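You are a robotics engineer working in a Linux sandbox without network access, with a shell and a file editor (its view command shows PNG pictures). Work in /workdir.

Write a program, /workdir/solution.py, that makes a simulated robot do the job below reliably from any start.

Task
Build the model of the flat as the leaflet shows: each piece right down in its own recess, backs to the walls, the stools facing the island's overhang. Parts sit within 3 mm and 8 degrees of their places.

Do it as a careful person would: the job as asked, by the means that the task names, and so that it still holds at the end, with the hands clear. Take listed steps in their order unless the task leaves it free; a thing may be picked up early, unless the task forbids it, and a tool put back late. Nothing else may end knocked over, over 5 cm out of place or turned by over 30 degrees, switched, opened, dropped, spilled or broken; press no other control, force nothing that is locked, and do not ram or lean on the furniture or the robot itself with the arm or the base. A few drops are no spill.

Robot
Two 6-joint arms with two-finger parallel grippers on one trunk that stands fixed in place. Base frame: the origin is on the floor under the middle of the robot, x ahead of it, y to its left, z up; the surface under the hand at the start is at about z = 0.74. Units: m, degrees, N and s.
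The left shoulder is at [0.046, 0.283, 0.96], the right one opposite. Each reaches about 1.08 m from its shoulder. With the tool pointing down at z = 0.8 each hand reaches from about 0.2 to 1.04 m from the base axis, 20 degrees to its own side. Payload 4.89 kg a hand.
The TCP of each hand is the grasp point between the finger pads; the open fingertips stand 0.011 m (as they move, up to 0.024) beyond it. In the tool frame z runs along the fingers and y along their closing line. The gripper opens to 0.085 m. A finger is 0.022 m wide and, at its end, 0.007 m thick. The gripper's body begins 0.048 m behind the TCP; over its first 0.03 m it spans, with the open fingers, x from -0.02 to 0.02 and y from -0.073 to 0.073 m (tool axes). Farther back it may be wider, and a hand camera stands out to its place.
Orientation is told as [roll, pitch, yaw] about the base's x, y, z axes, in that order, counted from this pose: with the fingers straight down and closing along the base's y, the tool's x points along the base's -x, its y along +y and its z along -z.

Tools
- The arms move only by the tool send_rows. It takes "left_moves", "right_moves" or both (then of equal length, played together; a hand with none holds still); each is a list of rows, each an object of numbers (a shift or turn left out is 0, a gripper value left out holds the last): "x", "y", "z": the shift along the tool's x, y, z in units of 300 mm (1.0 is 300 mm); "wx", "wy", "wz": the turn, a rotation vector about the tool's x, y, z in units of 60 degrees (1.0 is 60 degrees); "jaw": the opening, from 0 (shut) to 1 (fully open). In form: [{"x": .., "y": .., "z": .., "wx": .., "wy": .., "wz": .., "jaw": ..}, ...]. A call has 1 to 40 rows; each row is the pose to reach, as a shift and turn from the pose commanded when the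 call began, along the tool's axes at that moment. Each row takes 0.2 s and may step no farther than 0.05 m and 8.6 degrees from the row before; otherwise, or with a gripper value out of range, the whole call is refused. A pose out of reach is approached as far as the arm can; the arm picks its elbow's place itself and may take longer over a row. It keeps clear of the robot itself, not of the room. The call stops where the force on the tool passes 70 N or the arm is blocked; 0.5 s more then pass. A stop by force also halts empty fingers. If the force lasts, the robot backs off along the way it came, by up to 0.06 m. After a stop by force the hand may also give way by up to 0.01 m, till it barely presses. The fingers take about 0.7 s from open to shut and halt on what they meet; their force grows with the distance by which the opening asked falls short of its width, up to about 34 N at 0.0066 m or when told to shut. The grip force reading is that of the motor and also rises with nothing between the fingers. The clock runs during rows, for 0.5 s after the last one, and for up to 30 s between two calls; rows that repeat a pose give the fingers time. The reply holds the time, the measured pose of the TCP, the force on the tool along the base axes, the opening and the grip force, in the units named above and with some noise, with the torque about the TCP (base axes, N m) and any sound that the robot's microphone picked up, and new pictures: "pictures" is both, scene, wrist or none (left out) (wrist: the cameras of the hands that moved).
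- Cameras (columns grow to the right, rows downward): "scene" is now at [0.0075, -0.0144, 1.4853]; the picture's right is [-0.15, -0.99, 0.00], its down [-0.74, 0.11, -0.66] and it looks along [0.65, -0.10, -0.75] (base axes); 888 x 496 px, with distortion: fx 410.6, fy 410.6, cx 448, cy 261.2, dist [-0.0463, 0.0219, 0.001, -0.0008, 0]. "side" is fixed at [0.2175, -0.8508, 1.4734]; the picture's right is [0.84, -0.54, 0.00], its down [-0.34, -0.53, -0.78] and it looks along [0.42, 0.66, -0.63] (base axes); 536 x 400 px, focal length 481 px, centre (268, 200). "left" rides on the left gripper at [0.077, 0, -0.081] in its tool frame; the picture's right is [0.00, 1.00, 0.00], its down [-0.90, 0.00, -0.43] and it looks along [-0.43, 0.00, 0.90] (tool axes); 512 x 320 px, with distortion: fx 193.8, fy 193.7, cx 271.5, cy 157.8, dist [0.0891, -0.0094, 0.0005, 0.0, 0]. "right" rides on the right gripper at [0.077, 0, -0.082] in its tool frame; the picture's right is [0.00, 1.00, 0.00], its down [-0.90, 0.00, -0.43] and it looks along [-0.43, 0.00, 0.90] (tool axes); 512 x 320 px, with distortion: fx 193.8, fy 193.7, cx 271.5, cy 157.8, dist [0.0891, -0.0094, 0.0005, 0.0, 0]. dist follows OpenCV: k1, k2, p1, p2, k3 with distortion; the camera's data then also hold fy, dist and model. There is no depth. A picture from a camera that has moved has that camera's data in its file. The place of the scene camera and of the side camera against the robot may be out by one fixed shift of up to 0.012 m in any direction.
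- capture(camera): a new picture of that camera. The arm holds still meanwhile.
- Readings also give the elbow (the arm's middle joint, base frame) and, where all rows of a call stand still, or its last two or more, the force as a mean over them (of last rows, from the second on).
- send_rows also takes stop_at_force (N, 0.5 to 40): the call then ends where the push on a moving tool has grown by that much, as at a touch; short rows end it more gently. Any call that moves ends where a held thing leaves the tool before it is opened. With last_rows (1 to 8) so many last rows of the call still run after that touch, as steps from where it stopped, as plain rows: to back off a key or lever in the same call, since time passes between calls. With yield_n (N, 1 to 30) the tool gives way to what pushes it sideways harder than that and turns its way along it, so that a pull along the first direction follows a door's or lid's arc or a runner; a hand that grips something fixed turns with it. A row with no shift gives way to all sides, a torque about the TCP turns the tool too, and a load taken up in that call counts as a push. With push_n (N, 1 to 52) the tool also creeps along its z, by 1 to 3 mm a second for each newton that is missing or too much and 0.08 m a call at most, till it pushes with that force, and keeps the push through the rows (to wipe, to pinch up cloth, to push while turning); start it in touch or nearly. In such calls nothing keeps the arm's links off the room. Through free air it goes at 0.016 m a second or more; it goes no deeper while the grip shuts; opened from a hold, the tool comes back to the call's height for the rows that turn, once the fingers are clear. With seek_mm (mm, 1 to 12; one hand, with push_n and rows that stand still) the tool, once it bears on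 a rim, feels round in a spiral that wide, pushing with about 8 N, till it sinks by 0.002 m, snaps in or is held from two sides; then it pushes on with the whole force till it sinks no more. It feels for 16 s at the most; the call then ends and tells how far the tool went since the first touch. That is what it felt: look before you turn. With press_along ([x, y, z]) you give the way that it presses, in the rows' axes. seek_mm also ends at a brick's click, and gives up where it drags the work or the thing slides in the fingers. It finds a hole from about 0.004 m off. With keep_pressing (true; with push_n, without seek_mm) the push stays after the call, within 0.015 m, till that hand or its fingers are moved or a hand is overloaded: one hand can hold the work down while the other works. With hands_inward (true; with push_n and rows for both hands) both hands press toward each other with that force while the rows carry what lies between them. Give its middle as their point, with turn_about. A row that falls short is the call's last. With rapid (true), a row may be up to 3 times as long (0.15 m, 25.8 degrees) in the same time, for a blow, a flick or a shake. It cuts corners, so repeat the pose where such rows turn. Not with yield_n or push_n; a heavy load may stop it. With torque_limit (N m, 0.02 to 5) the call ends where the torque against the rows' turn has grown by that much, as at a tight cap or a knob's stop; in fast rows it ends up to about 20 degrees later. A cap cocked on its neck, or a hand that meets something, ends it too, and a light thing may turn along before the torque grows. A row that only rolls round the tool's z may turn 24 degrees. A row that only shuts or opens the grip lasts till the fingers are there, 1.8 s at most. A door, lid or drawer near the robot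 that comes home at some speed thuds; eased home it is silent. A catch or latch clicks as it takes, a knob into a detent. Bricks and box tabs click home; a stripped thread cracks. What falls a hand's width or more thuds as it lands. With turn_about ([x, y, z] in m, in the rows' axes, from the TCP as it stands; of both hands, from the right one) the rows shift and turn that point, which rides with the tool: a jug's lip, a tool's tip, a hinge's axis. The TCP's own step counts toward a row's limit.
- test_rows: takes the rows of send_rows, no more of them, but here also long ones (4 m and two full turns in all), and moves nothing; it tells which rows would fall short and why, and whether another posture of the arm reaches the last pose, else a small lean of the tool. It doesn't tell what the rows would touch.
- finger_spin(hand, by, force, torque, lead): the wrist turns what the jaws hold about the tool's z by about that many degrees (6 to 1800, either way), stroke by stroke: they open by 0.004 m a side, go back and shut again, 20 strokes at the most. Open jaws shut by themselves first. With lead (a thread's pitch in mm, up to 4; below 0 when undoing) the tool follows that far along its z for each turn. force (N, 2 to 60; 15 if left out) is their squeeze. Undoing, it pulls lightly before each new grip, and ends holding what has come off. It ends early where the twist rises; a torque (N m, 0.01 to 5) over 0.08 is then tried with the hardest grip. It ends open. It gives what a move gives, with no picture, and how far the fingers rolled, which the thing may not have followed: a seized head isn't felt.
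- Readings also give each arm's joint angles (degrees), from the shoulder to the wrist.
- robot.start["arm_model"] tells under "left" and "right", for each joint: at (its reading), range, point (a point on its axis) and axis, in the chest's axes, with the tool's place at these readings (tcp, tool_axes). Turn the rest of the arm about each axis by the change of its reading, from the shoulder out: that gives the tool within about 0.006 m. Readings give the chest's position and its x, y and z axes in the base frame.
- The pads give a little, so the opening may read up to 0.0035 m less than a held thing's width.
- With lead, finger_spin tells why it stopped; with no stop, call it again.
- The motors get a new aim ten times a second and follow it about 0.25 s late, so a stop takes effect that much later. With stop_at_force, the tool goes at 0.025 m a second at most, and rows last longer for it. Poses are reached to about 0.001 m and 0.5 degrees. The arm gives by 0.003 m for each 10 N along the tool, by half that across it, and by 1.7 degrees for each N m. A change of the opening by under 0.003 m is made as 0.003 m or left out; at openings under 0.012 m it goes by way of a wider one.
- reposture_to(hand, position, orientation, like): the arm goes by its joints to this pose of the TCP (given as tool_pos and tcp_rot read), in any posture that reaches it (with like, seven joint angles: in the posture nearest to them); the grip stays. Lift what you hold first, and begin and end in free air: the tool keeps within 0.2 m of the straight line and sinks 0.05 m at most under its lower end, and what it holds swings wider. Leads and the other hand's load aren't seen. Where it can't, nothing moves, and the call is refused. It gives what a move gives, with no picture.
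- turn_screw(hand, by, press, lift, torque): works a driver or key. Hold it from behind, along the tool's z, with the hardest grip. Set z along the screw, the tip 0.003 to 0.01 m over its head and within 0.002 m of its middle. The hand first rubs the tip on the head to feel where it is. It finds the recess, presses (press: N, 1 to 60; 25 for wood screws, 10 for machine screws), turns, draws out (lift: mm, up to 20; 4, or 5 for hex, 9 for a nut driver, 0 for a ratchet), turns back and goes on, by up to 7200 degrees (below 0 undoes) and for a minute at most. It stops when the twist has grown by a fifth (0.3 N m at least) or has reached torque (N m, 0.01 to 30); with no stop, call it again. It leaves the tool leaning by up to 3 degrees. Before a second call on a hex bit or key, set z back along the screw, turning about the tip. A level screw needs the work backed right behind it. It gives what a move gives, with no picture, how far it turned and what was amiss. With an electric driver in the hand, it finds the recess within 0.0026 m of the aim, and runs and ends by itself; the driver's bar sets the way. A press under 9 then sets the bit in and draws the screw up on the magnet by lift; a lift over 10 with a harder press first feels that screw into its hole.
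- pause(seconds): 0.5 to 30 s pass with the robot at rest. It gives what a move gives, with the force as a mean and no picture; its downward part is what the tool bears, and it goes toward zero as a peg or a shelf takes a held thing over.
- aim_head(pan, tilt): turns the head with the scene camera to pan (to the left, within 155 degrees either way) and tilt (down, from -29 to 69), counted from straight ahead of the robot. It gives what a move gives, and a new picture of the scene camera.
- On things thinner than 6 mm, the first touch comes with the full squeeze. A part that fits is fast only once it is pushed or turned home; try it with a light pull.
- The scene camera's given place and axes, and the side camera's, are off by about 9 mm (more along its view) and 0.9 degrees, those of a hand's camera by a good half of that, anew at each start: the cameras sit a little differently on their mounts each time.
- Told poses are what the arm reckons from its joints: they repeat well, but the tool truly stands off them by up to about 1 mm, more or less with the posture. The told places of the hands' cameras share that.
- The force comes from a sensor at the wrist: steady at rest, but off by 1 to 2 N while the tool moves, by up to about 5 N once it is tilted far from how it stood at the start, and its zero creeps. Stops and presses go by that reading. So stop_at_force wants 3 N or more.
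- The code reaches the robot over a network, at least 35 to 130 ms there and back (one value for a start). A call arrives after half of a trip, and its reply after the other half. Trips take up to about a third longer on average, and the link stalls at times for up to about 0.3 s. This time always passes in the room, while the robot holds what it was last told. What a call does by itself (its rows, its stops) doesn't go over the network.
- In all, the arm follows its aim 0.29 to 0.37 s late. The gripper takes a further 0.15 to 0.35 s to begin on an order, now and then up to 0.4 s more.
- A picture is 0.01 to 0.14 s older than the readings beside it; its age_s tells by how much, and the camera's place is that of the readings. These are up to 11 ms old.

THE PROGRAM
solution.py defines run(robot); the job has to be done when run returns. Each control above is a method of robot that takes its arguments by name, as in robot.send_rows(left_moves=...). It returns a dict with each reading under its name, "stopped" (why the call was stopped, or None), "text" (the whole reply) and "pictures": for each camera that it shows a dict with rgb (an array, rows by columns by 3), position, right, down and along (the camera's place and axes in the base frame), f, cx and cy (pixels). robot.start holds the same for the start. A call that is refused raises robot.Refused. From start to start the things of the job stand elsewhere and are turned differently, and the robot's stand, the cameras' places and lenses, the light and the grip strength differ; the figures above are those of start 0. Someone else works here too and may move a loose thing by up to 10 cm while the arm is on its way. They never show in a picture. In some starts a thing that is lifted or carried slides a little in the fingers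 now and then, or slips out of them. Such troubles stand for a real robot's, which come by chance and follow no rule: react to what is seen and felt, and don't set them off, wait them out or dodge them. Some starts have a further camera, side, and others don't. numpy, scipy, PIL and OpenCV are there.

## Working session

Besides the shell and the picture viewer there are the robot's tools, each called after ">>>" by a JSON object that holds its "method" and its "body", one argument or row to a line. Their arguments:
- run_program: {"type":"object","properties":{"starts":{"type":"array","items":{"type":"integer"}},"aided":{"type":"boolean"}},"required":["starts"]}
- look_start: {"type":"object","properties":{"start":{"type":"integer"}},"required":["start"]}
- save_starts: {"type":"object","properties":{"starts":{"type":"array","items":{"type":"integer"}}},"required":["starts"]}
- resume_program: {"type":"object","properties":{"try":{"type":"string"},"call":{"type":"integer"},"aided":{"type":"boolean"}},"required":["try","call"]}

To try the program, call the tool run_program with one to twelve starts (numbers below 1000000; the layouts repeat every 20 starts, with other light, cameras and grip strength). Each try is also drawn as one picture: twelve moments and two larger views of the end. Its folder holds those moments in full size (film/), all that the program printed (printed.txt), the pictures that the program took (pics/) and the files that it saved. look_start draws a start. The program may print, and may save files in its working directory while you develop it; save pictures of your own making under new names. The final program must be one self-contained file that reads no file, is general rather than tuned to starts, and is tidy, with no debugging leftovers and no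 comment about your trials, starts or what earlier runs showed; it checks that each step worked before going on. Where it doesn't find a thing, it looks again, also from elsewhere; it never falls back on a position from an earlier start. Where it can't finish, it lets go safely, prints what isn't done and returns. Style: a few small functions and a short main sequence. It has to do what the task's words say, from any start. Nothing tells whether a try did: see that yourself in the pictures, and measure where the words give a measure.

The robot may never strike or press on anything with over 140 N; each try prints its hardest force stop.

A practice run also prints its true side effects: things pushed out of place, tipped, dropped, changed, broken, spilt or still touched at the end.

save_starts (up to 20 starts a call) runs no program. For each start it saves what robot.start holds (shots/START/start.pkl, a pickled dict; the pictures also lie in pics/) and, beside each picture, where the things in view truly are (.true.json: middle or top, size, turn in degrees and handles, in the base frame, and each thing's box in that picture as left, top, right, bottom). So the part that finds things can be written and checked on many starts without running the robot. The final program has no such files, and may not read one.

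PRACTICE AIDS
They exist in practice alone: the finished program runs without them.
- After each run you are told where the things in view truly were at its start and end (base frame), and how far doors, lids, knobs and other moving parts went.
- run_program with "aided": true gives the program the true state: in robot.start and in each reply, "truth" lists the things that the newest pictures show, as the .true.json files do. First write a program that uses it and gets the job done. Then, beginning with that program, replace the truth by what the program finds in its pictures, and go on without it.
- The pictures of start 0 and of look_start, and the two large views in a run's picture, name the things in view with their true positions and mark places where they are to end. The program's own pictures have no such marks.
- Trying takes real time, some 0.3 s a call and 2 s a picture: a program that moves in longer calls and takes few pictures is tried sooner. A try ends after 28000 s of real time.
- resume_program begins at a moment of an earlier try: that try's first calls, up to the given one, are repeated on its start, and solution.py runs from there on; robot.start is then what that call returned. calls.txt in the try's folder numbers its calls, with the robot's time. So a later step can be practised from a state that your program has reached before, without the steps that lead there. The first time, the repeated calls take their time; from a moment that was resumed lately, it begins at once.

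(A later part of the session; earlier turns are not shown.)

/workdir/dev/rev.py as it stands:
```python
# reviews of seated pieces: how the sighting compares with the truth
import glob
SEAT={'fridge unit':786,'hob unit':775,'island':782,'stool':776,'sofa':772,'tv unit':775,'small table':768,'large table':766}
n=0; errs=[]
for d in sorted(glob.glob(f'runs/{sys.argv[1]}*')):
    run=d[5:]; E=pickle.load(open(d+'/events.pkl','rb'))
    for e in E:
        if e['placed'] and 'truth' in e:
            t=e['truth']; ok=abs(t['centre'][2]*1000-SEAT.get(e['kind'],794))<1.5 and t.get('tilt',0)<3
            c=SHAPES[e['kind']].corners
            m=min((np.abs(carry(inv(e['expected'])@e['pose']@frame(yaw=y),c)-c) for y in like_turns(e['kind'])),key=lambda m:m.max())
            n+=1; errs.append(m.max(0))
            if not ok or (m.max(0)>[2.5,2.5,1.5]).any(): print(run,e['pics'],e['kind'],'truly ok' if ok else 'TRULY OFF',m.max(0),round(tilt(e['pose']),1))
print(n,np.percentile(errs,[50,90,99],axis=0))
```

```bash
cd /workdir; ls runs | tail -12 | tr '\n' ' '; echo; dev/go 023 < dev/rev.py; for r in runs/023*; do echo $r; dev/nt ${r#runs/} | grep "TROUBLE\|short:\| drag \|found.*rack" | grep -v "dropped" | cut -c1-130; done
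```

```text
022_start50 022_start53 022_start57 023_start43 023_start44 023_start45 023_start46 023_start51 023_start52 023_start54 023_start55 023_start56 
023_start45 [285, 286] cream wall truly ok [1.4 4.1 1.6] 2.7
023_start46 [159, 160] fridge unit truly ok [1.1 2.8 0.9] 0.0
023_start46 [409, 410] balcony wall truly ok [1.4 2.6 1.1] 0.0
023_start46 [421, 422] small table truly ok [1.5 2.8 0.9] 0.0
023_start46 [451, 452] window wall truly ok [0.1 2.7 1. ] 0.0
023_start46 [459, 460] large table truly ok [2.9 2.  0.9] 0.0
023_start46 [461, 462] small table truly ok [2.5 1.8 0.9] 0.0
023_start52 [366, 367] blue wall truly ok [2.6 1.7 0.1] 0.0
023_start52 [416, 417] balcony wall truly ok [0.6 2.5 0.1] 0.0
023_start54 [90, 91] tv unit truly ok [2.6 1.1 0.4] 0.0
023_start54 [118, 119] small table truly ok [2.7 2.4 0.5] 0.0
023_start54 [130, 131] hob unit truly ok [3.  1.5 0.3] 0.0
023_start54 [132, 133] fridge unit truly ok [1.1 2.7 0.4] 0.0
023_start54 [204, 205] stool TRULY OFF [10.6  0.6  3.4] 13.7
023_start54 [214, 215] fridge unit TRULY OFF [ 0.3 12.7  6.3] 13.4
023_start55 [170, 171] small table truly ok [3.3 2.8 0.5] 0.0
023_start55 [362, 363] cream wall truly ok [0.9 4.3 1.3] 2.9
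023_start56 [162, 163] stool truly ok [1.2 2.8 0. ] 0.0
023_start56 [222, 223] window wall truly ok [2.6 1.4 0.1] 0.0
023_start56 [224, 225] blue wall truly ok [3.2 3.9 0. ] 0.0
023_start56 [226, 227] marble wall truly ok [2.2 3.5 0. ] 0.0
023_start56 [228, 229] panelled wall truly ok [2.  4.9 2. ] 3.7
023_start56 [276, 277] blue wall truly ok [3.2 1.3 0.1] 0.0
751 [[0.6 0.7 0.4]
 [1.5 1.6 1. ]
 [2.6 2.8 1.1]]
runs/023_start43
p21  92.8 found rack [ 731. 91. -123.] 47190 0.8
p21  92.8 found rack [ 722. -668. -91.] 40333 0.79
p85  470.5 drag stool right [ 499.3 -287.1 781.6 0. 0. 0. ] [ 0. 15.]
runs/023_start44
p22  94.8 found rack [659. 136. -78.] 49471 0.77
p22  94.8 found rack [ 700. -636. -89.] 47399 0.78
p126  799.2 drag panelled wall right [488.9 48.2 783.9 0. 0. 30. ] [-22.2 -61.1]
p132  925.4 drag panelled wall right [ 474.6 -229.7 844.5 0. 0. 0. ] [ 2.6 14.8]
runs/023_start45
p23  97.4 found rack [ 663. 77. -106.] 54964 0.76
p23  97.4 found rack [ 581. -688. -93.] 40974 0.8
p42  243.9 TROUBLE island: it is no longer where it was
runs/023_start46
p23  97.7 found rack [775. 285. -62.] 58720 0.73
p23  97.7 found rack [ 705. -479. -86.] 45435 0.8
p42  243.0 TROUBLE island: it is no longer where it was
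p182 1321.9 TROUBLE blue wall: the fingers did not shut on it
p208 1468.2 TROUBLE blue wall: the fingers did not shut on it
p281 1937.2 TROUBLE balcony wall: the fingers did not shut on it
p312 2091.8 TROUBLE balcony wall: the fingers did not shut on it
p342 2254.0 TROUBLE balcony wall: the fingers did not shut on it
p358 2313.9 found rack [776. 288. -65.] 51275 0.74
p358 2313.9 found rack [ 704. -482. -86.] 38585 0.82
runs/023_start51
p23  98.9 found rack [632. 89. -90.] 57559 0.79
p23  98.9 found rack [ 670. -682. -127.] 49661 0.82
p67  401.0 TROUBLE sofa: it slipped out of the fingers
p249 1563.5 TROUBLE balcony wall: it slipped out of the fingers
runs/023_start52
p23  102.7 found rack [683. 214. -96.] 55826 0.77
p23  102.7 found rack [ 591. -544. -91.] 41181 0.78
p175 1127.9 drag panelled wall right [619.3 102.2 800. 0. 0. 30. ] [-78.8 13.9]
p205 1395.7 drag panelled wall right [429.3 203.8 844.4 0. 0. 60. ] [ -2.6 -14.8]
p391 2805.9 drag brown wall right [389. -73.1 772.4 0. 0. 30. ] [-13.7 -37.6]
runs/023_start54
p23  103.4 found rack [ 623. 238. -102.] 51621 0.77
p23  103.4 found rack [ 573. -510. -84.] 40825 0.77
runs/023_start55
p22  98.5 found rack [ 705. 185. -104.] 47622 0.81
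p22  98.5 found rack [ 716. -558. -113.] 47486 0.81
p33  183.9 TROUBLE hob unit: it is no longer where it was
p75  444.5 TROUBLE sofa: it slipped out of the fingers
p245 1543.9 drag blue wall right [476.8 18. 772.4 0. 0. 30. ] [ 0. 15.]
runs/023_start56
p23  94.9 found rack [548. 286. -96.] 55773 0.78
p23  94.9 found rack [ 540. -463. -89.] 42267 0.74
p141  957.7 drag marble wall right [505.7 -65.3 812.1 0. 0. 30. ] [-69.3 -40. ]
```

```bash
cd /workdir; cat build.sh; grep -n "note" src/[a-f]*.py | cut -c1-170; python -m pyflakes --version 2>&1 | head -1
```

```text
#!/bin/bash
cd /workdir/src; cat a_*.py b_*.py c_*.py d_*.py e_*.py f_*.py y_spy.py ${1:-z_dev.py} > ../solution.py
src/c_a_vision.py:139:    note("   unmoved", round(unmoved, 2), round(agree, 2), coords(inv(pads) @ pose))
src/c_z_search.py:162:        note("   found", getattr(name, "kind", "rack"), coords(pose)[[0, 1, 5]].round(), round(gain), round(share, 2))
src/c_z_search.py:199:    note("      best", *(f"{m:.2f}({s.match:.2f},{s.agree:.2f})" for m, s in zip(merits, sightings)))
src/c_z_search.py:276:            note("   grey", round(self.capped(upright.pose), 2))
src/e_job.py:66:                note("base", coords(base), gain, share)
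src/e_job.py:84:            note("mount", arm.side, coords(mount), coords(base), round(agree, 2))
src/e_job.py:87:                note("align", arm.side, coords(arm.camera), arm.bias)
src/e_job.py:90:                note("leaflet", coords(inv(base) @ self.leaflet))
src/e_job.py:107:        note("   base", coords(base)[[0, 1, 5]], round(agree, 2))
src/e_job.py:172:        note("   seat", misses.max(1)[misses.max((1, 2)).argmin()])
src/e_job.py:198:        note("locate", piece.kind, coords(seen.pose), f"m{seen.match:.2f} a{seen.agree:.2f} g{seen.gain / (seen.area + 1):.2f}")
src/e_job.py:199:        note_truth(piece, seen.pose, inspection, inspection.expected)
src/e_job.py:251:    note("shut", round(arm.width, 1), (reached - target)[:3, 3])
src/e_job.py:275:    note("track", coords(inv(piece.pose) @ seen.pose), f"m{seen.match:.2f} a{seen.agree:.2f}")
src/e_job.py:288:    note("gripped", coords(arm.held), (arm.held - held)[:3, 3], round(agree, 2))
src/e_job.py:301:    note("held", coords(arm.held @ inv(gripped)), round(agree, 2))
src/e_job.py:329:    note("   touch", round(touch, 1), round(dip, 1))
src/e_job.py:338:        note("   jam", round(height(), 1))
src/e_job.py:341:    note("   down", round(height(), 1))
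src/e_job.py:347:    note("grip", piece.kind, arm.side, coords(held), opening)
src/e_job.py:399:    note("   set down", coords(arm.pose @ arm.held))
src/e_job.py:442:            note("turn", piece.kind, arm.side, round(grip.merit, 2), "hand", coords(piece.pose @ grip.hand), "to", coords(goal @ grip.hand), grip.width, 
src/e_job.py:482:            note("hand over", giver.side, round(a.merit, 1), round(b.merit, 1), a.width, coords(piece.pose @ a.hand), coords(pose @ a.hand), coords(pose 
src/e_job.py:520:                note("drag", piece.kind, arm.side, coords(hands[0]), (hands[-1] - hands[0])[:2, 3])
src/e_job.py:604:            note(f"TROUBLE {piece.kind}: {trouble}")
python3.13: No module named pyflakes
```

```bash
cd /workdir; ls; ls src; cat build.sh; wc -l src/*; grep -n "note" src/[a-f]_*.py
```

```text
build.sh
dev
pics
runs
shots
solution.py
src
src_v14
src_v15
src_v16
src_v17
src_v18
start0
view
a_geometry.py
b_kit.py
c_a_vision.py
c_z_search.py
d_arm.py
e_job.py
f_main.py
y_spy.py
z_dev.py
z_drop.py
z_probe.py
z_redo.py
#!/bin/bash
cd /workdir/src; cat a_*.py b_*.py c_*.py d_*.py e_*.py f_*.py y_spy.py ${1:-z_dev.py} > ../solution.py
  185 src/a_geometry.py
  113 src/b_kit.py
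  167 src/c_a_vision.py
  285 src/c_z_search.py
  190 src/d_arm.py
  610 src/e_job.py
   20 src/f_main.py
   55 src/y_spy.py
    1 src/z_dev.py
   15 src/z_drop.py
   22 src/z_probe.py
   17 src/z_redo.py
 1680 total
src/c_a_vision.py:139:    note("   unmoved", round(unmoved, 2), round(agree, 2), coords(inv(pads) @ pose))
src/c_z_search.py:162:        note("   found", getattr(name, "kind", "rack"), coords(pose)[[0, 1, 5]].round(), round(gain), round(share, 2))
src/c_z_search.py:199:    note("      best", *(f"{m:.2f}({s.match:.2f},{s.agree:.2f})" for m, s in zip(merits, sightings)))
src/c_z_search.py:276:            note("   grey", round(self.capped(upright.pose), 2))
src/e_job.py:66:                note("base", coords(base), gain, share)
src/e_job.py:84:            note("mount", arm.side, coords(mount), coords(base), round(agree, 2))
src/e_job.py:87:                note("align", arm.side, coords(arm.camera), arm.bias)
src/e_job.py:90:                note("leaflet", coords(inv(base) @ self.leaflet))
src/e_job.py:107:        note("   base", coords(base)[[0, 1, 5]], round(agree, 2))
src/e_job.py:172:        note("   seat", misses.max(1)[misses.max((1, 2)).argmin()])
src/e_job.py:198:        note("locate", piece.kind, coords(seen.pose), f"m{seen.match:.2f} a{seen.agree:.2f} g{seen.gain / (seen.area + 1):.2f}")
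src/e_job.py:199:        note_truth(piece, seen.pose, inspection, inspection.expected)
src/e_job.py:251:    note("shut", round(arm.width, 1), (reached - target)[:3, 3])
src/e_job.py:275:    note("track", coords(inv(piece.pose) @ seen.pose), f"m{seen.match:.2f} a{seen.agree:.2f}")
src/e_job.py:288:    note("gripped", coords(arm.held), (arm.held - held)[:3, 3], round(agree, 2))
src/e_job.py:301:    note("held", coords(arm.held @ inv(gripped)), round(agree, 2))
src/e_job.py:329:    note("   touch", round(touch, 1), round(dip, 1))
src/e_job.py:338:        note("   jam", round(height(), 1))
src/e_job.py:341:    note("   down", round(height(), 1))
src/e_job.py:347:    note("grip", piece.kind, arm.side, coords(held), opening)
src/e_job.py:399:    note("   set down", coords(arm.pose @ arm.held))
src/e_job.py:442:            note("turn", piece.kind, arm.side, round(grip.merit, 2), "hand", coords(piece.pose @ grip.hand), "to", coords(goal @ grip.hand), grip.width, play)
src/e_job.py:482:            note("hand over", giver.side, round(a.merit, 1), round(b.merit, 1), a.width, coords(piece.pose @ a.hand), coords(pose @ a.hand), coords(pose @ b.hand))
src/e_job.py:520:                note("drag", piece.kind, arm.side, coords(hands[0]), (hands[-1] - hands[0])[:2, 3])
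src/e_job.py:604:            note(f"TROUBLE {piece.kind}: {trouble}")
```

```bash
cd /workdir; cp -r src src_v19; cat src/a_geometry.py src/b_kit.py src/c_a_vision.py
```

```text
"""Builds the model flat. Lengths are in mm, angles in degrees, poses are 4x4 matrices in the robot's base frame."""
from contextlib import suppress
from dataclasses import dataclass
from functools import cached_property
from itertools import product

import cv2
import numpy as np
from numpy.linalg import inv, norm
from scipy.spatial import ConvexHull
from scipy.spatial.transform import Rotation

RANDOM = np.random.default_rng(0)


class Trouble(Exception):
    """A step did not work out."""


class Lost(Trouble):
    """A piece is nowhere to be seen."""


# ---------------------------------------------------------------- geometry

def frame(x=0.0, y=0.0, z=0.0, roll=0.0, pitch=0.0, yaw=0.0):
    """A pose from its coordinates; arrays of coordinates give a stack of poses."""
    values = np.stack(np.broadcast_arrays(x, y, z, roll, pitch, yaw), -1).astype(float)
    pose = np.tile(np.eye(4), values.shape[:-1] + (1, 1))
    pose[..., :3, :3] = Rotation.from_euler("xyz", values[..., 3:].reshape(-1, 3), degrees=True).as_matrix().reshape(pose[..., :3, :3].shape)
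    pose[..., :3, 3] = values[..., :3]
    return pose


def coords(pose):
    return np.r_[pose[:3, 3], Rotation.from_matrix(pose[:3, :3]).as_euler("xyz", degrees=True)]


def carry(pose, points):
    moved = np.atleast_2d(points) @ np.swapaxes(pose[..., :3, :3], -1, -2) + pose[..., None, :3, 3]
    return moved if np.ndim(points) > 1 else moved[..., 0, :]


def unit(v):
    return v / np.maximum(norm(v, axis=-1, keepdims=True), 1e-9)


def tilt(pose):
    return np.degrees(np.arccos(np.clip(pose[..., 2, 2], -1, 1)))


def at_height(pose, z):
    return frame(z=z - pose[..., 2, 3]) @ pose


def span(low, high, step):
    return np.arange(low, high + step / 2, step)


def wrap(angle):
    return (angle + 180) % 360 - 180


def grid(*axes):
    return np.stack(np.meshgrid(*axes, indexing="ij"), -1).reshape(-1, len(axes))


def in_parts(function, items, size):
    """Applies the function to so many items at a time, which keeps the arrays small."""
    return np.concatenate([function(part) for part in np.array_split(items, 1 + len(items) // size)])


def spaced(length, step):
    n = max(1, round(length / step))
    return (np.arange(n) + 0.5) / n


def box(colour, x0, x1, y0, y1, z0, z1, radius=0.0):
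    return colour, np.array([[x0, y0], [x1, y0], [x1, y1], [x0, y1]], float), z0, z1, radius


def disc(colour, radius, z0, z1):
    a = np.arange(24) * np.pi / 12
    return colour, radius * np.c_[np.cos(a), np.sin(a)], z0, z1, 0.0


def bounds(parts):
    return np.array([[np.r_[outline.min(0), z0], np.r_[outline.max(0), z1]] for _, outline, z0, z1, _ in parts])


DIRECTIONS = frame(0, 0, 0, 0, np.degrees(np.arccos(1 - 2 * spaced(200, 1))), 137.5 * np.arange(200))[:, :3, 2]


class Shape:
    """A body made of upright convex prisms, with sample points along its edges."""

    def __init__(self, parts, step=2.0):
        self.parts = parts
        planes, self.first, edges = [], [], []
        up = np.array([0.0, 0, 1])
        for colour, outline, z0, z1, radius in parts:
            ring = np.c_[outline, np.zeros(len(outline))]
            out = np.cross(unit(np.roll(ring, -1, 0) - ring), up)
            self.first.append(len(planes))
            planes += [np.r_[n, n @ p] for n, p in zip(out, ring)] + [np.r_[up, z1], np.r_[-up, -z0]]
            for a, b, n, before in zip(ring, np.roll(ring, -1, 0), out, np.roll(out, 1, 0)):
                lines = [(a + z1 * up, b + z1 * up, n, up), (a + z0 * up, b + z0 * up, n, -up), (a + z0 * up, a + z1 * up, n, before)]
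                trim = radius + 0.75 if len(ring) == 4 else 0
                for p, q, n1, n2 in lines[:0 if colour == "glass" else 1 if z1 - z0 < 0.5 else 3 if len(ring) == 4 else 2]:
                    length, along = norm(q - p) - 2 * trim, unit(q - p)
                    if length > 0.5:
                        t = trim + length * spaced(length, step if length > 10 else step / 2)[:, None]
                        edges.append(np.c_[p + t * along - radius * (n1 + n2), np.tile(np.r_[along, n1, n2, radius, length / len(t)], (len(t), 1))])
        self.planes, self.edges = np.array(planes), np.vstack(edges)
        self.shrink = np.repeat([0.15 + 0.3 * p[4] for p in parts], np.diff(self.first + [len(planes)]))
        self.bounds = bounds(parts)
        self.low, self.high = self.bounds[:, 0].min(0), self.bounds[:, 1].max(0)
        self.middle, self.corners = (self.low + self.high) / 2, grid(*zip(self.low, self.high))

    @cached_property
    def skin(self):
        """Samples of the surface: their homogeneous points as columns, their colours, and the area that each shows toward each of DIRECTIONS."""
        size, faces = self.high - self.low, []
        step = np.sqrt(size @ np.roll(size, 1) / 300)
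        for (colour, outline, *_), (low, high) in zip(self.parts, self.bounds):
            for axis, side in product(range(3), (0, 1)):
                shares = grid(*([side] if i == axis else spaced(high[i] - low[i], step) for i in range(3)))
                normal, area = np.eye(3)[axis] * (2 * side - 1), np.prod(np.delete(high - low, axis)) / len(shares)
                if len(outline) > 4:
                    shares[:, :2] = 0.5 + (shares[:, :2] - 0.5) * np.sqrt(1 - 2 * (shares[:, 1::-1] - 0.5) ** 2)
                if area > step ** 2 / 40:
                    faces += [(at + 0.03 * normal, list(COLOURS).index(colour), area * normal) for at in low + shares * (high - low)]
        at, colour, area = map(np.array, zip(*faces))
        shown = np.array([np.maximum(area @ way, 0) * ~self.hides(at, at + 1000 * way, 0.15) for way in DIRECTIONS])
        keep = shown.any(0)
        return np.float32(np.insert(at[keep], 3, 1, 1).T), np.int32(colour[keep]), np.float32(shown[:, keep])

    def entries(self, starts, ends, grow=0.0):
        """For each line from start to end and each part, the share of the line after which it enters the part; 2 where it misses."""
        normals, offsets = self.planes[:, :3].T.astype(np.float32), (self.planes[:, 3] - self.shrink + grow).astype(np.float32)

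        def shares(lines):
            a, b = lines[:, :3] @ normals - offsets, lines[:, 3:] @ normals - offsets
            t = a / np.where(a == b, 1e-9, a - b)
            enter = np.maximum.reduceat(np.where(a > 0, np.where(b > 0, 2, t), 0), self.first, axis=1)
            leave = np.minimum.reduceat(np.where((a <= 0) & (b > 0), t, 1), self.first, axis=1)
            return np.where(enter < leave, enter, 2)

        return in_parts(shares, np.float32(np.concatenate(np.broadcast_arrays(starts, ends), -1)).reshape(-1, 6), 2000)

    def gap(self, points):
        """About how far each point lies outside the bounding box; negative inside."""
        return np.maximum(self.low - points, points - self.high).max(-1)

    def hides(self, points, eye, grow=0.0):
        return (self.entries(points, eye, grow) < 2).any(1)

    def outline(self, eye):
        """The edge samples that show from the eye: their points, the stretch of edge that each stands for, and whether it is a mere crease."""
        at, along, n1, n2, radius, length = np.split(self.edges, [3, 6, 9, 12, 13], axis=1)
        look = unit(eye - at)
        facing = ((n1 * look).sum(1) > 0).astype(int) + ((n2 * look).sum(1) > 0)
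        side = unit(np.cross(along, look))
        at = at + radius * side * np.sign((side * (n1 + n2)).sum(1, keepdims=True))
        seen = np.where(radius[:, 0] > 0, facing == 1, facing > 0) & ~self.hides(at, eye)
        return at[seen], (along * length)[seen], facing[seen] == 2


def joined(shape, bodies, step):
    """One shape made of the given one and the (shape, pose) bodies that stand on it."""
    parts = [(colour, outline @ pose[:2, :2].T + pose[:2, 3], z0 + pose[2, 3], z1 + pose[2, 3], radius)
             for other, pose in bodies for colour, outline, z0, z1, radius in other.parts]
    return Shape(shape.parts + parts, step)


def cloud(boxes, step):
    """Points that fill the given boxes."""
    return np.vstack([grid(*(np.linspace(a, b, 2 + int((b - a) / step)) for a, b in zip(low, high))) for low, high in boxes])


def clearance(points, bodies):
    """The least gap between the points and (shape, pose) bodies."""
    return min((shape.gap(carry(inv(pose), points)).min() for shape, pose in bodies), default=99.0)


# ---------------------------------------------------------------- the kit and its leaflet

# Colours against the table's, in logarithms: red over green, blue over green and brightness; then how far the first two vary and shade lowers the third.
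COLOURS = {"green": (0, 0, 0.1, 0.045, 0.04, 0.9), "pale": (0.21, 0.05, 0.5, 0.035, 0.045, 0.55), "white": (0.19, 0.09, 0.65, 0.04, 0.05, 0.6),
           "blue": (0, 0.28, 0.4, 0.08, 0.06, 0.6), "slate": (-0.15, 0.39, 0.1, 0.15, 0.07, 0.75), "navy": (-0.2, 0.8, -0.6, 0.2, 0.16, 0.8),
           "wood": (0.35, -0.22, 0.2, 0.055, 0.13, 0.7), "taupe": (0.25, -0.02, 0.15, 0.04, 0.055, 0.55), "grey": (0.17, 0.14, 0, 0.035, 0.04, 0.3),
           "black": (0.18, 0.12, -1, 0.1, 0.1, 0.8), "cream": (0.26, -0.1, 0.4, 0.045, 0.08, 0.7), "tan": (0.34, -0.14, 0.1, 0.07, 0.12, 0.7),
           "floor": (0.38, -0.15, -0.5, 0.12, 0.22, 0.8), "glass": (-0.02, 0.14, 0.35, 0.07, 0.07, 0.6)}


def plinth(length, width):
    return box("wood", -length / 2, length / 2, -width / 2, width / 2, 0, 8)


def legs(half, top):
    return [box("wood", x - 1, x + 1, y - 1, y + 1, 8, top, 0.99) for x in (-half, half) for y in (-half, half)]


def wall(colour, length, *panes):
    glass = [box("glass", -half, half, -4.1, 4.1, low, high) for half, low, high in panes]
    return [box(colour, -length / 2, length / 2, -4, 4, 0, 80), box("grey", 1 - length / 2, length / 2 - 1, -3, 3, 79.8, 80.1), *glass]


# A piece's origin is under its middle, x runs along it and its front faces -y.
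SHAPES = {kind: Shape(parts) for kind, parts in {
    "fridge unit": [plinth(146, 24), box("blue", -73, 0, -12, 12, 8, 64), box("blue", 0, 73, -12, 12, 52, 64), box("white", 0, 73, 9.5, 12, 8, 52),
                    box("blue", 33.6, 37, -12, 10, 8, 52), box("blue", 70, 73, -12, 10, 8, 52)],
    "hob unit": [plinth(126, 24), box("blue", -63, 63, -12, 12, 8, 40.3), box("white", -63, 63, -12, 12, 40.3, 43),
                 box("black", -52, -28, -9, 9, 42.9, 43.3), box("black", -51, -29, -12.3, -11, 16, 38)],
    "island": [plinth(74, 36), box("blue", -36, 36, -18, 8, 8, 40.3), box("white", -37, 37, -18, 18, 40.3, 43),
               box("grey", -21.7, -3.9, -15.3, -2.2, 42.9, 43.3), box("wood", -13, -11, 0, 2, 43, 57, 0.99)],
    "stool": [plinth(18, 18), box("taupe", -8.8, 8.8, -8.8, 8.8, 28, 35, 2), box("taupe", -8.8, 8.8, 5, 9, 34, 44, 1.5), *legs(6, 28)],
    "sofa": [plinth(98, 32), box("navy", -49, 49, -16, 16, 8, 21, 1.5), box("navy", -49, 49, 7, 16, 21, 36, 3), box("navy", -49, -41, -16, 7, 21, 35, 3),
             box("navy", 41, 49, -16, 7, 21, 35, 3), box("navy", -40, 40, -14.5, 7, 21, 25.5, 2)],
    "tv unit": [plinth(70, 16), box("white", -35, 35, -8, 8, 8, 27), box("wood", -28, -22, 0, 6, 27, 43, 2.9)],
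    "small table": [plinth(22, 22), disc("white", 11, 26, 29), *legs(6, 26)],
    "large table": [plinth(30, 30), disc("white", 15, 22, 25), *legs(8.7, 22)],
    "panelled wall": wall("white", 198), "marble wall": wall("white", 96, (16, 49, 67)), "blue wall": wall("slate", 70),
    "window wall": wall("white", 158, (20, 49, 72)), "balcony wall": wall("white", 158, (62, 20, 71)),
    "brown wall": wall("tan", 160), "cream wall": wall("cream", 178),
}.items()}
for kind, shape in SHAPES.items():
    if kind.endswith("wall"):
        shape.edges = shape.edges[shape.edges[:, 2] != 80]  # the rim round the cap is too thin to measure by
CAP = Shape([box("grey", -30, 30, -1.5, 1.5, 79.8, 80.1)])
SIZE = {kind: shape.bounds[0, 1, :2] * 2 for kind, shape in SHAPES.items()}

# The leaflet's steps in order: each piece with the middle of its recess on the base and its turn there.
STEPS = [("fridge unit", 126, -66, 180), ("hob unit", 187, 15, -90), ("island", 98, 41, 90), ("stool", 62, 62, 90), ("stool", 62, 18, 90),
         ("sofa", -96, -62, 180), ("tv unit", -60, 70, 0), ("small table", -122, -16, 0), ("large table", -72, -14, 0),
         ("panelled wall", -111, 86, 0), ("marble wall", 162, 86, 0), ("blue wall", 75, 86, 0), ("window wall", 206, 0, -90),
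         ("balcony wall", -206, 0, 90), ("brown wall", 130, -86, 180), ("cream wall", -121, -86, 180)]

# Ways to take a piece from above: the turn of the hand against the piece and the height of the fingertips over its foot.
GRIPS = {"fridge unit": [(0, 40)], "hob unit": [(0, 20)], "island": [(0, 20), (90, 24)], "stool": [(90, 20)], "sofa": [(0, 12)],
         "tv unit": [(0, 12), (90, 12)], "small table": [(0, 13)], "large table": [(0, 12)], "brown wall": [(0, 65.5)]}
TABLE_Z, BASE_Z, RACKED_Z, RECESS_DEPTH = 740.0, 762.0, 752.0, 8.0


def is_wall(kind):
    return kind.endswith("wall")


def is_table(kind):
    return kind.endswith("table")


def like_turns(kind):
    """The turns about the upright after which a piece is the same again."""
    return (0, 180) if is_wall(kind) else (0, 90, 180, 270) if is_table(kind) else (0,)


def recess(kind, x, y, yaw):
    a, b = (SIZE[kind][::-1] if yaw % 180 else SIZE[kind]) / 2 + 0.4
    return box("floor", x - a, x + a, y - b, y + b, -0.4, 0)


RECESSES = [recess(*step) for step in STEPS]
BASE = Shape([box("pale", -220, 220, -102, 102, -0.45, -0.05), *RECESSES], 4.0)
BOARD = Shape([box("pale", -220, 220, -102, 102, -8, -0.05), box("floor", -220, 220, -102, 102, -22, -8), *RECESSES], 4.0)
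RACKS = {Shape([box("wood", -105, 105, -100, 100, 0, 22)], 6.0): {"blue wall": -75, "cream wall": -25, "balcony wall": 25, "panelled wall": 75},
         Shape([box("wood", -95, 95, -75, 75, 0, 22)], 6.0): {"marble wall": -50, "window wall": 0, "brown wall": 50}}
LEAFLET, STAND = (Shape([box("pale", -210, 210, 0, depth, -4, 0)], 6.0) for depth in (300, 192))
LEAFLET_SLOPE = 60.0


def slot(y):
    """The pose of a wall in its rack."""
    return frame(0, y, RACKED_Z - TABLE_Z)


def tip_depth(width):
    """How far the fingertips stand beyond the grasp point."""
    return np.sqrt(57.15 ** 2 - (width / 2 - 5.3) ** 2) - 32.4


def hand_parts(width):
    """The fingers and palm in the hand's frame: z points to the wrist, y along the closing line, the camera is at -x."""
    gap, tip = width / 2, -tip_depth(width)
    parts = [box("black", -20, 20, -45, 45, 57, 80)]
    for y0, y1, x, z0, z1 in ((gap, gap + 7, 11, 0, 38), (gap + 6, gap + 13, 7, 2, 36), (gap + 2, gap + 20, 19, 37, 62), (gap / 2 + 6, gap / 2 + 52, 19, 60, 95)):
        parts += [box("black", -x, x, y0, y1, tip + z0, tip + z1), box("black", -x, x, -y1, -y0, tip + z0, tip + z1)]
    return parts


CAMERA_AND_WRIST = [box("black", -112, -40, -45, 45, 64, 130), box("black", -45, 55, -45, 45, 64, 180), box("black", -60, 60, -60, 60, 180, 300)]


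def hand_cloud(width):
    """Points that fill the hand with its camera and wrist."""
    return np.vstack([cloud(bounds(hand_parts(width)), 11), cloud(bounds(CAMERA_AND_WRIST), 24)])


# ---------------------------------------------------------------- measuring in pictures

PADS = frame(z=-12)


class View:
    """A picture with its camera. The mount corrects the camera's told place; covers are bodies that ride with it."""

    def __init__(self, picture, mount=np.eye(4)):
        self.rgb = picture["rgb"].astype(np.float32)
        self.told = np.eye(4)
        self.told[:3, :3] = Rotation.from_matrix(np.array([picture[k] for k in ("right", "down", "along")]).T).as_matrix()
        self.told[:3, 3] = 1000 * np.array(picture["position"])
        self.pose, self.hand, self.covers = self.told @ mount, None, []
        self.focal = np.array([picture["f"], picture.get("fy", picture["f"])])
        self.centre = np.array([picture["cx"], picture["cy"]])
        self.dist = np.array(picture.get("dist", np.zeros(5)), float)

    def pixels(self, points):
        """Projects points given in the camera's frame."""
        k1, k2, p1, p2, k3 = self.dist
        depth = np.maximum(points[..., 2], 1e-3)
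        x, y = points[..., 0] / depth, points[..., 1] / depth
        r = np.minimum(x * x + y * y, 4.0)
        g = 1 + r * (k1 + r * (k2 + r * k3))
        bent = np.stack([x * g + 2 * p1 * x * y + p2 * (r + 2 * x * x), y * g + p1 * (r + 2 * y * y) + 2 * p2 * x * y], -1)
        return bent * self.focal + self.centre

    def shows(self, points, others=()):
        """Tells which points lie in the picture and behind none of the other bodies."""
        uv = self.pixels(carry(inv(self.pose), points))
        seen = ((uv >= 3) & (uv <= np.array(self.rgb.shape[1::-1]) - 4)).all(1)
        for shape, pose in [*self.covers, *others]:
            if seen.any():
                seen[seen] = ~shape.hides(carry(inv(pose), points[seen]), (inv(pose) @ self.pose)[:3, 3], 1.0)
        return seen

    def edges(self, shape, pose, others=()):
        """The shape's edge samples that show: their points, pixels, stretches in pixels, and which are creases."""
        local = inv(self.pose) @ pose
        at, along, crease = shape.outline(inv(local)[:3, 3])
        seen = self.shows(carry(pose, at), others)
        uv = self.pixels(carry(local, at[seen]))
        return at[seen], uv, self.pixels(carry(local, (at + along)[seen])) - uv, crease[seen]


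def sample(image, uv, method=cv2.INTER_LINEAR):
    uv = uv.astype(np.float32)
    return cv2.remap(image, uv[..., 0], uv[..., 1], method, borderMode=cv2.BORDER_REPLICATE)


def match_edges(view, shape, pose, reach, others=()):
    """Finds for each edge sample the picture's edge within reach: points, pixels found, normals and weights."""
    at, uv, run, crease = view.edges(shape, pose, others)
    if not len(at):
        return at, uv, run, np.zeros(0), np.zeros(0)
    tangent = unit(run)
    normal = tangent[:, ::-1] * [-1, 1]
    steps = np.arange(-reach - 1, reach + 1.01, 0.25)
    profile = sum(sample(view.rgb, (uv + shift * tangent)[:, None] + steps[:, None] * normal[:, None], cv2.INTER_CUBIC) for shift in (-0.8, 0, 0.8)) / 3
    slope = norm(profile[:, 6:] - profile[:, :-6], axis=2)
    before, here, after, steps = slope[:, :-2], slope[:, 1:-1], slope[:, 2:], steps[4:-4]
    merit = np.where((here >= before) & (here > after), here * np.exp(-0.5 * (steps / reach) ** 2), 0)
    pick = np.arange(len(at)), merit.argmax(1)
    a, b, c = before[pick], here[pick], after[pick]
    offset = steps[pick[1]] + 0.125 * (a - c) / np.minimum(a - 2 * b + c, -1e-6)
    length = np.minimum(norm(run, axis=1) / 2, 1) * np.where(crease, 0.4, 1)
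    return at, uv + np.clip(offset, -reach, reach)[:, None] * normal, normal, length * (merit[pick] > 0) * np.clip((b - 8) / 30, 0, 1), length


def settle(views, matches, placings, x, spread, tolerance):
    """Robust Gauss-Newton steps on x, where placings(x) gives the body's pose in each camera. Returns x and the share of edges that agree."""
    def misses(x):
        return np.concatenate([((view.pixels(carry(local, m[0])) - m[1]) * m[2]).sum(1) for view, m, local in zip(views, matches, placings(x))])
    weight, length = (np.concatenate([m[i] for m in matches]) for i in (3, 4))
    for _ in range(3):
        miss = misses(x)
        slope = np.array([(misses(x + d) - miss) / 0.01 for d in 0.01 * np.eye(len(x))]).T
        w = weight / (1 + (miss / tolerance) ** 2)
        x = x - np.linalg.solve(slope.T @ (w[:, None] * slope) + np.diag(1 / np.square(spread)), slope.T @ (w * miss) + x / np.square(spread))
    return x, length[(np.abs(misses(x)) < 0.7) & (weight > 0)].sum() / (length.sum() + 3)


def fit(views, shape, pose, spread, reaches=(3, 2, 1.25, 1.25), others=()):
    """Draws a pose onto the pictures' edges. Spread tells how loose each of its six coordinates is."""
    x = np.zeros(6)
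    for reach in reaches:
        matches = [match_edges(view, shape, pose @ frame(*x), reach, others) for view in views]
        x, agree = settle(views, matches, lambda x: [inv(view.pose) @ pose @ frame(*x) for view in views], x, spread, reach / 3)
    return pose @ frame(*x), agree


def edge_strength(view, uv, tangent):
    """How clearly the picture has an edge along the tangent at these pixels, from 0 to 1."""
    shade = cv2.GaussianBlur(np.log(view.rgb + 25), (0, 0), 0.6)
    du, dv = (sample(cv2.Sobel(shade, -1, *order, scale=1 / 8), uv) for order in ((1, 0), (0, 1)))
    edge = np.maximum(norm(dv * tangent[:, :1] - du * tangent[:, 1:], axis=2) - norm(du * tangent[:, :1] + dv * tangent[:, 1:], axis=2), 0)
    return edge / (edge + 0.04)


def best_slide(view, points, score, moves):
    """Of these moves between the finger pads, the one after which the points' pixels score best; small moves are preferred."""
    uv = view.pixels(carry(inv(view.pose) @ view.hand @ PADS @ frame(*moves.T), points))
    merit = score(uv) - np.abs(moves) @ [0.02, 0, 0.005, 0, 0.005, 0.002]
    return moves[merit.argmax()], merit.max()


class Tracing:
    """A held piece's edges just as the picture taken at the grasp shows them, in the frame of the finger pads."""

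    def __init__(self, view, shape, held):
        local = inv(view.pose) @ view.hand @ held
        at, found, normal, weight, length = match_edges(view, shape, view.hand @ held, 1.5)
        clear = weight > 0.3 * length
        at, found, normal, weight = carry(local, at[clear]), found[clear], normal[clear], weight[clear]
        scale = at[:, 2:] / view.focal[0] * [1, 1, 0]
        at += np.insert(found - view.pixels(at), 2, 0, 1) * scale
        self.tangent, self.weight, back = normal[:, ::-1] * [1, -1], weight, inv(view.hand @ PADS) @ view.pose
        self.at, self.along = carry(back, at), (2 * weight[:, None] * np.insert(self.tangent, 2, 0, 1) * scale) @ back[:3, :3].T

    def outline(self, eye):
        return self.at, self.along, np.zeros(len(self.at), bool)


def fit_held(grasp, view, piece, held, others):
    """Measures furniture that may have slid and swung between the fingers since the grasp. A table, held by its round top, may also have spun."""
    tracing, pads = Tracing(grasp, piece.shape, held), view.hand @ PADS
    weight = tracing.weight * view.shows(carry(pads, tracing.at), others)

    def score(uv):
        return edge_strength(view, uv, tracing.tangent) @ weight / (weight.sum() + 1)

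    spin = 3 if is_table(piece.kind) else 0.3
    unmoved = fit([view], tracing, pads, [0.01, 0.3, 0.01, 0.01, 0.01, 0.3], (1.25,), others)[1]
    move = best_slide(view, tracing.at, score, grid(span(-2, 2, 1), [0], span(-16, 3, 0.5), [0], span(-14, 14, 1), [0]))[0]
    if is_table(piece.kind):
        move = best_slide(view, tracing.at, score, move + grid([0], [0], span(-1, 1, 0.5), [0], span(-8, 8, 1), span(-40, 40, 2)))[0]
    pose, agree = fit([view], tracing, pads @ frame(*move), [0.2, 0.3, 1, 0.05, 1, spin], (1.5, 1.25), others)
    note("   unmoved", round(unmoved, 2), round(agree, 2), coords(inv(pads) @ pose))
    return (inv(view.hand) @ pose @ inv(PADS) @ held, agree) if agree > unmoved + 0.1 else (held, unmoved)


def wall_end(shape, held):
    """Points at the end of a held wall that faces the camera: across the cap, across the foot, along the cap, and down the end."""
    side = np.sign(held[0, 0])
    across = [[x, y, z] for x, z in ((-1, 80), (0, 0)) for y in (-1.5, 0, 1.5)]
    points = np.array(across + [[x, 0, 80] for x in span(-9, -2, 1)] + [[0, 0, z] for z in range(8, 66, 6)])
    return (points + [shape.high[0], 0, 0]) * [-side, 1, 1]


def fit_held_wall(view, shape, held, lifted=True):
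    """Measures a wall, which the camera sees edge-on, by the end of its grey cap and, once lifted, by its foot against the dark slot."""
    def score(uv):
        def uneven(uv):
            return np.maximum(np.ptp(sample(view.rgb, uv), axis=1).max(1) - 20, 0) / 120

        rise = sample(view.rgb, uv[:, :6] - [0, 0.75], cv2.INTER_CUBIC) - sample(view.rgb, uv[:, :6] + [0, 0.75], cv2.INTER_CUBIC)
        cap, foot = (np.sqrt(np.maximum(step.mean(1).max(1), 0) / 60) for step in (rise[:, :3], -rise[:, 3:]))
        cap -= uneven(uv[:, 6:14])
        return (cap + foot) / 2 - uneven(uv[:, 14:]) if lifted else cap

    moves = grid([0], [0], span(-16, 4, 0.25), [0], span(-12, 12, 0.125), [0]) if lifted else grid(span(-6, 6, 0.1), *[[0]] * 5)
    move, merit = best_slide(view, carry(inv(PADS) @ held, wall_end(shape, held)), score, moves)
    pose = view.hand @ PADS @ frame(*move) @ inv(PADS) @ held
    return inv(view.hand) @ fit([view], shape, pose, [0.01, 0.5, 0.01, 0.2, 0.003, 0.3], (1.25, 1.25))[0], merit
```

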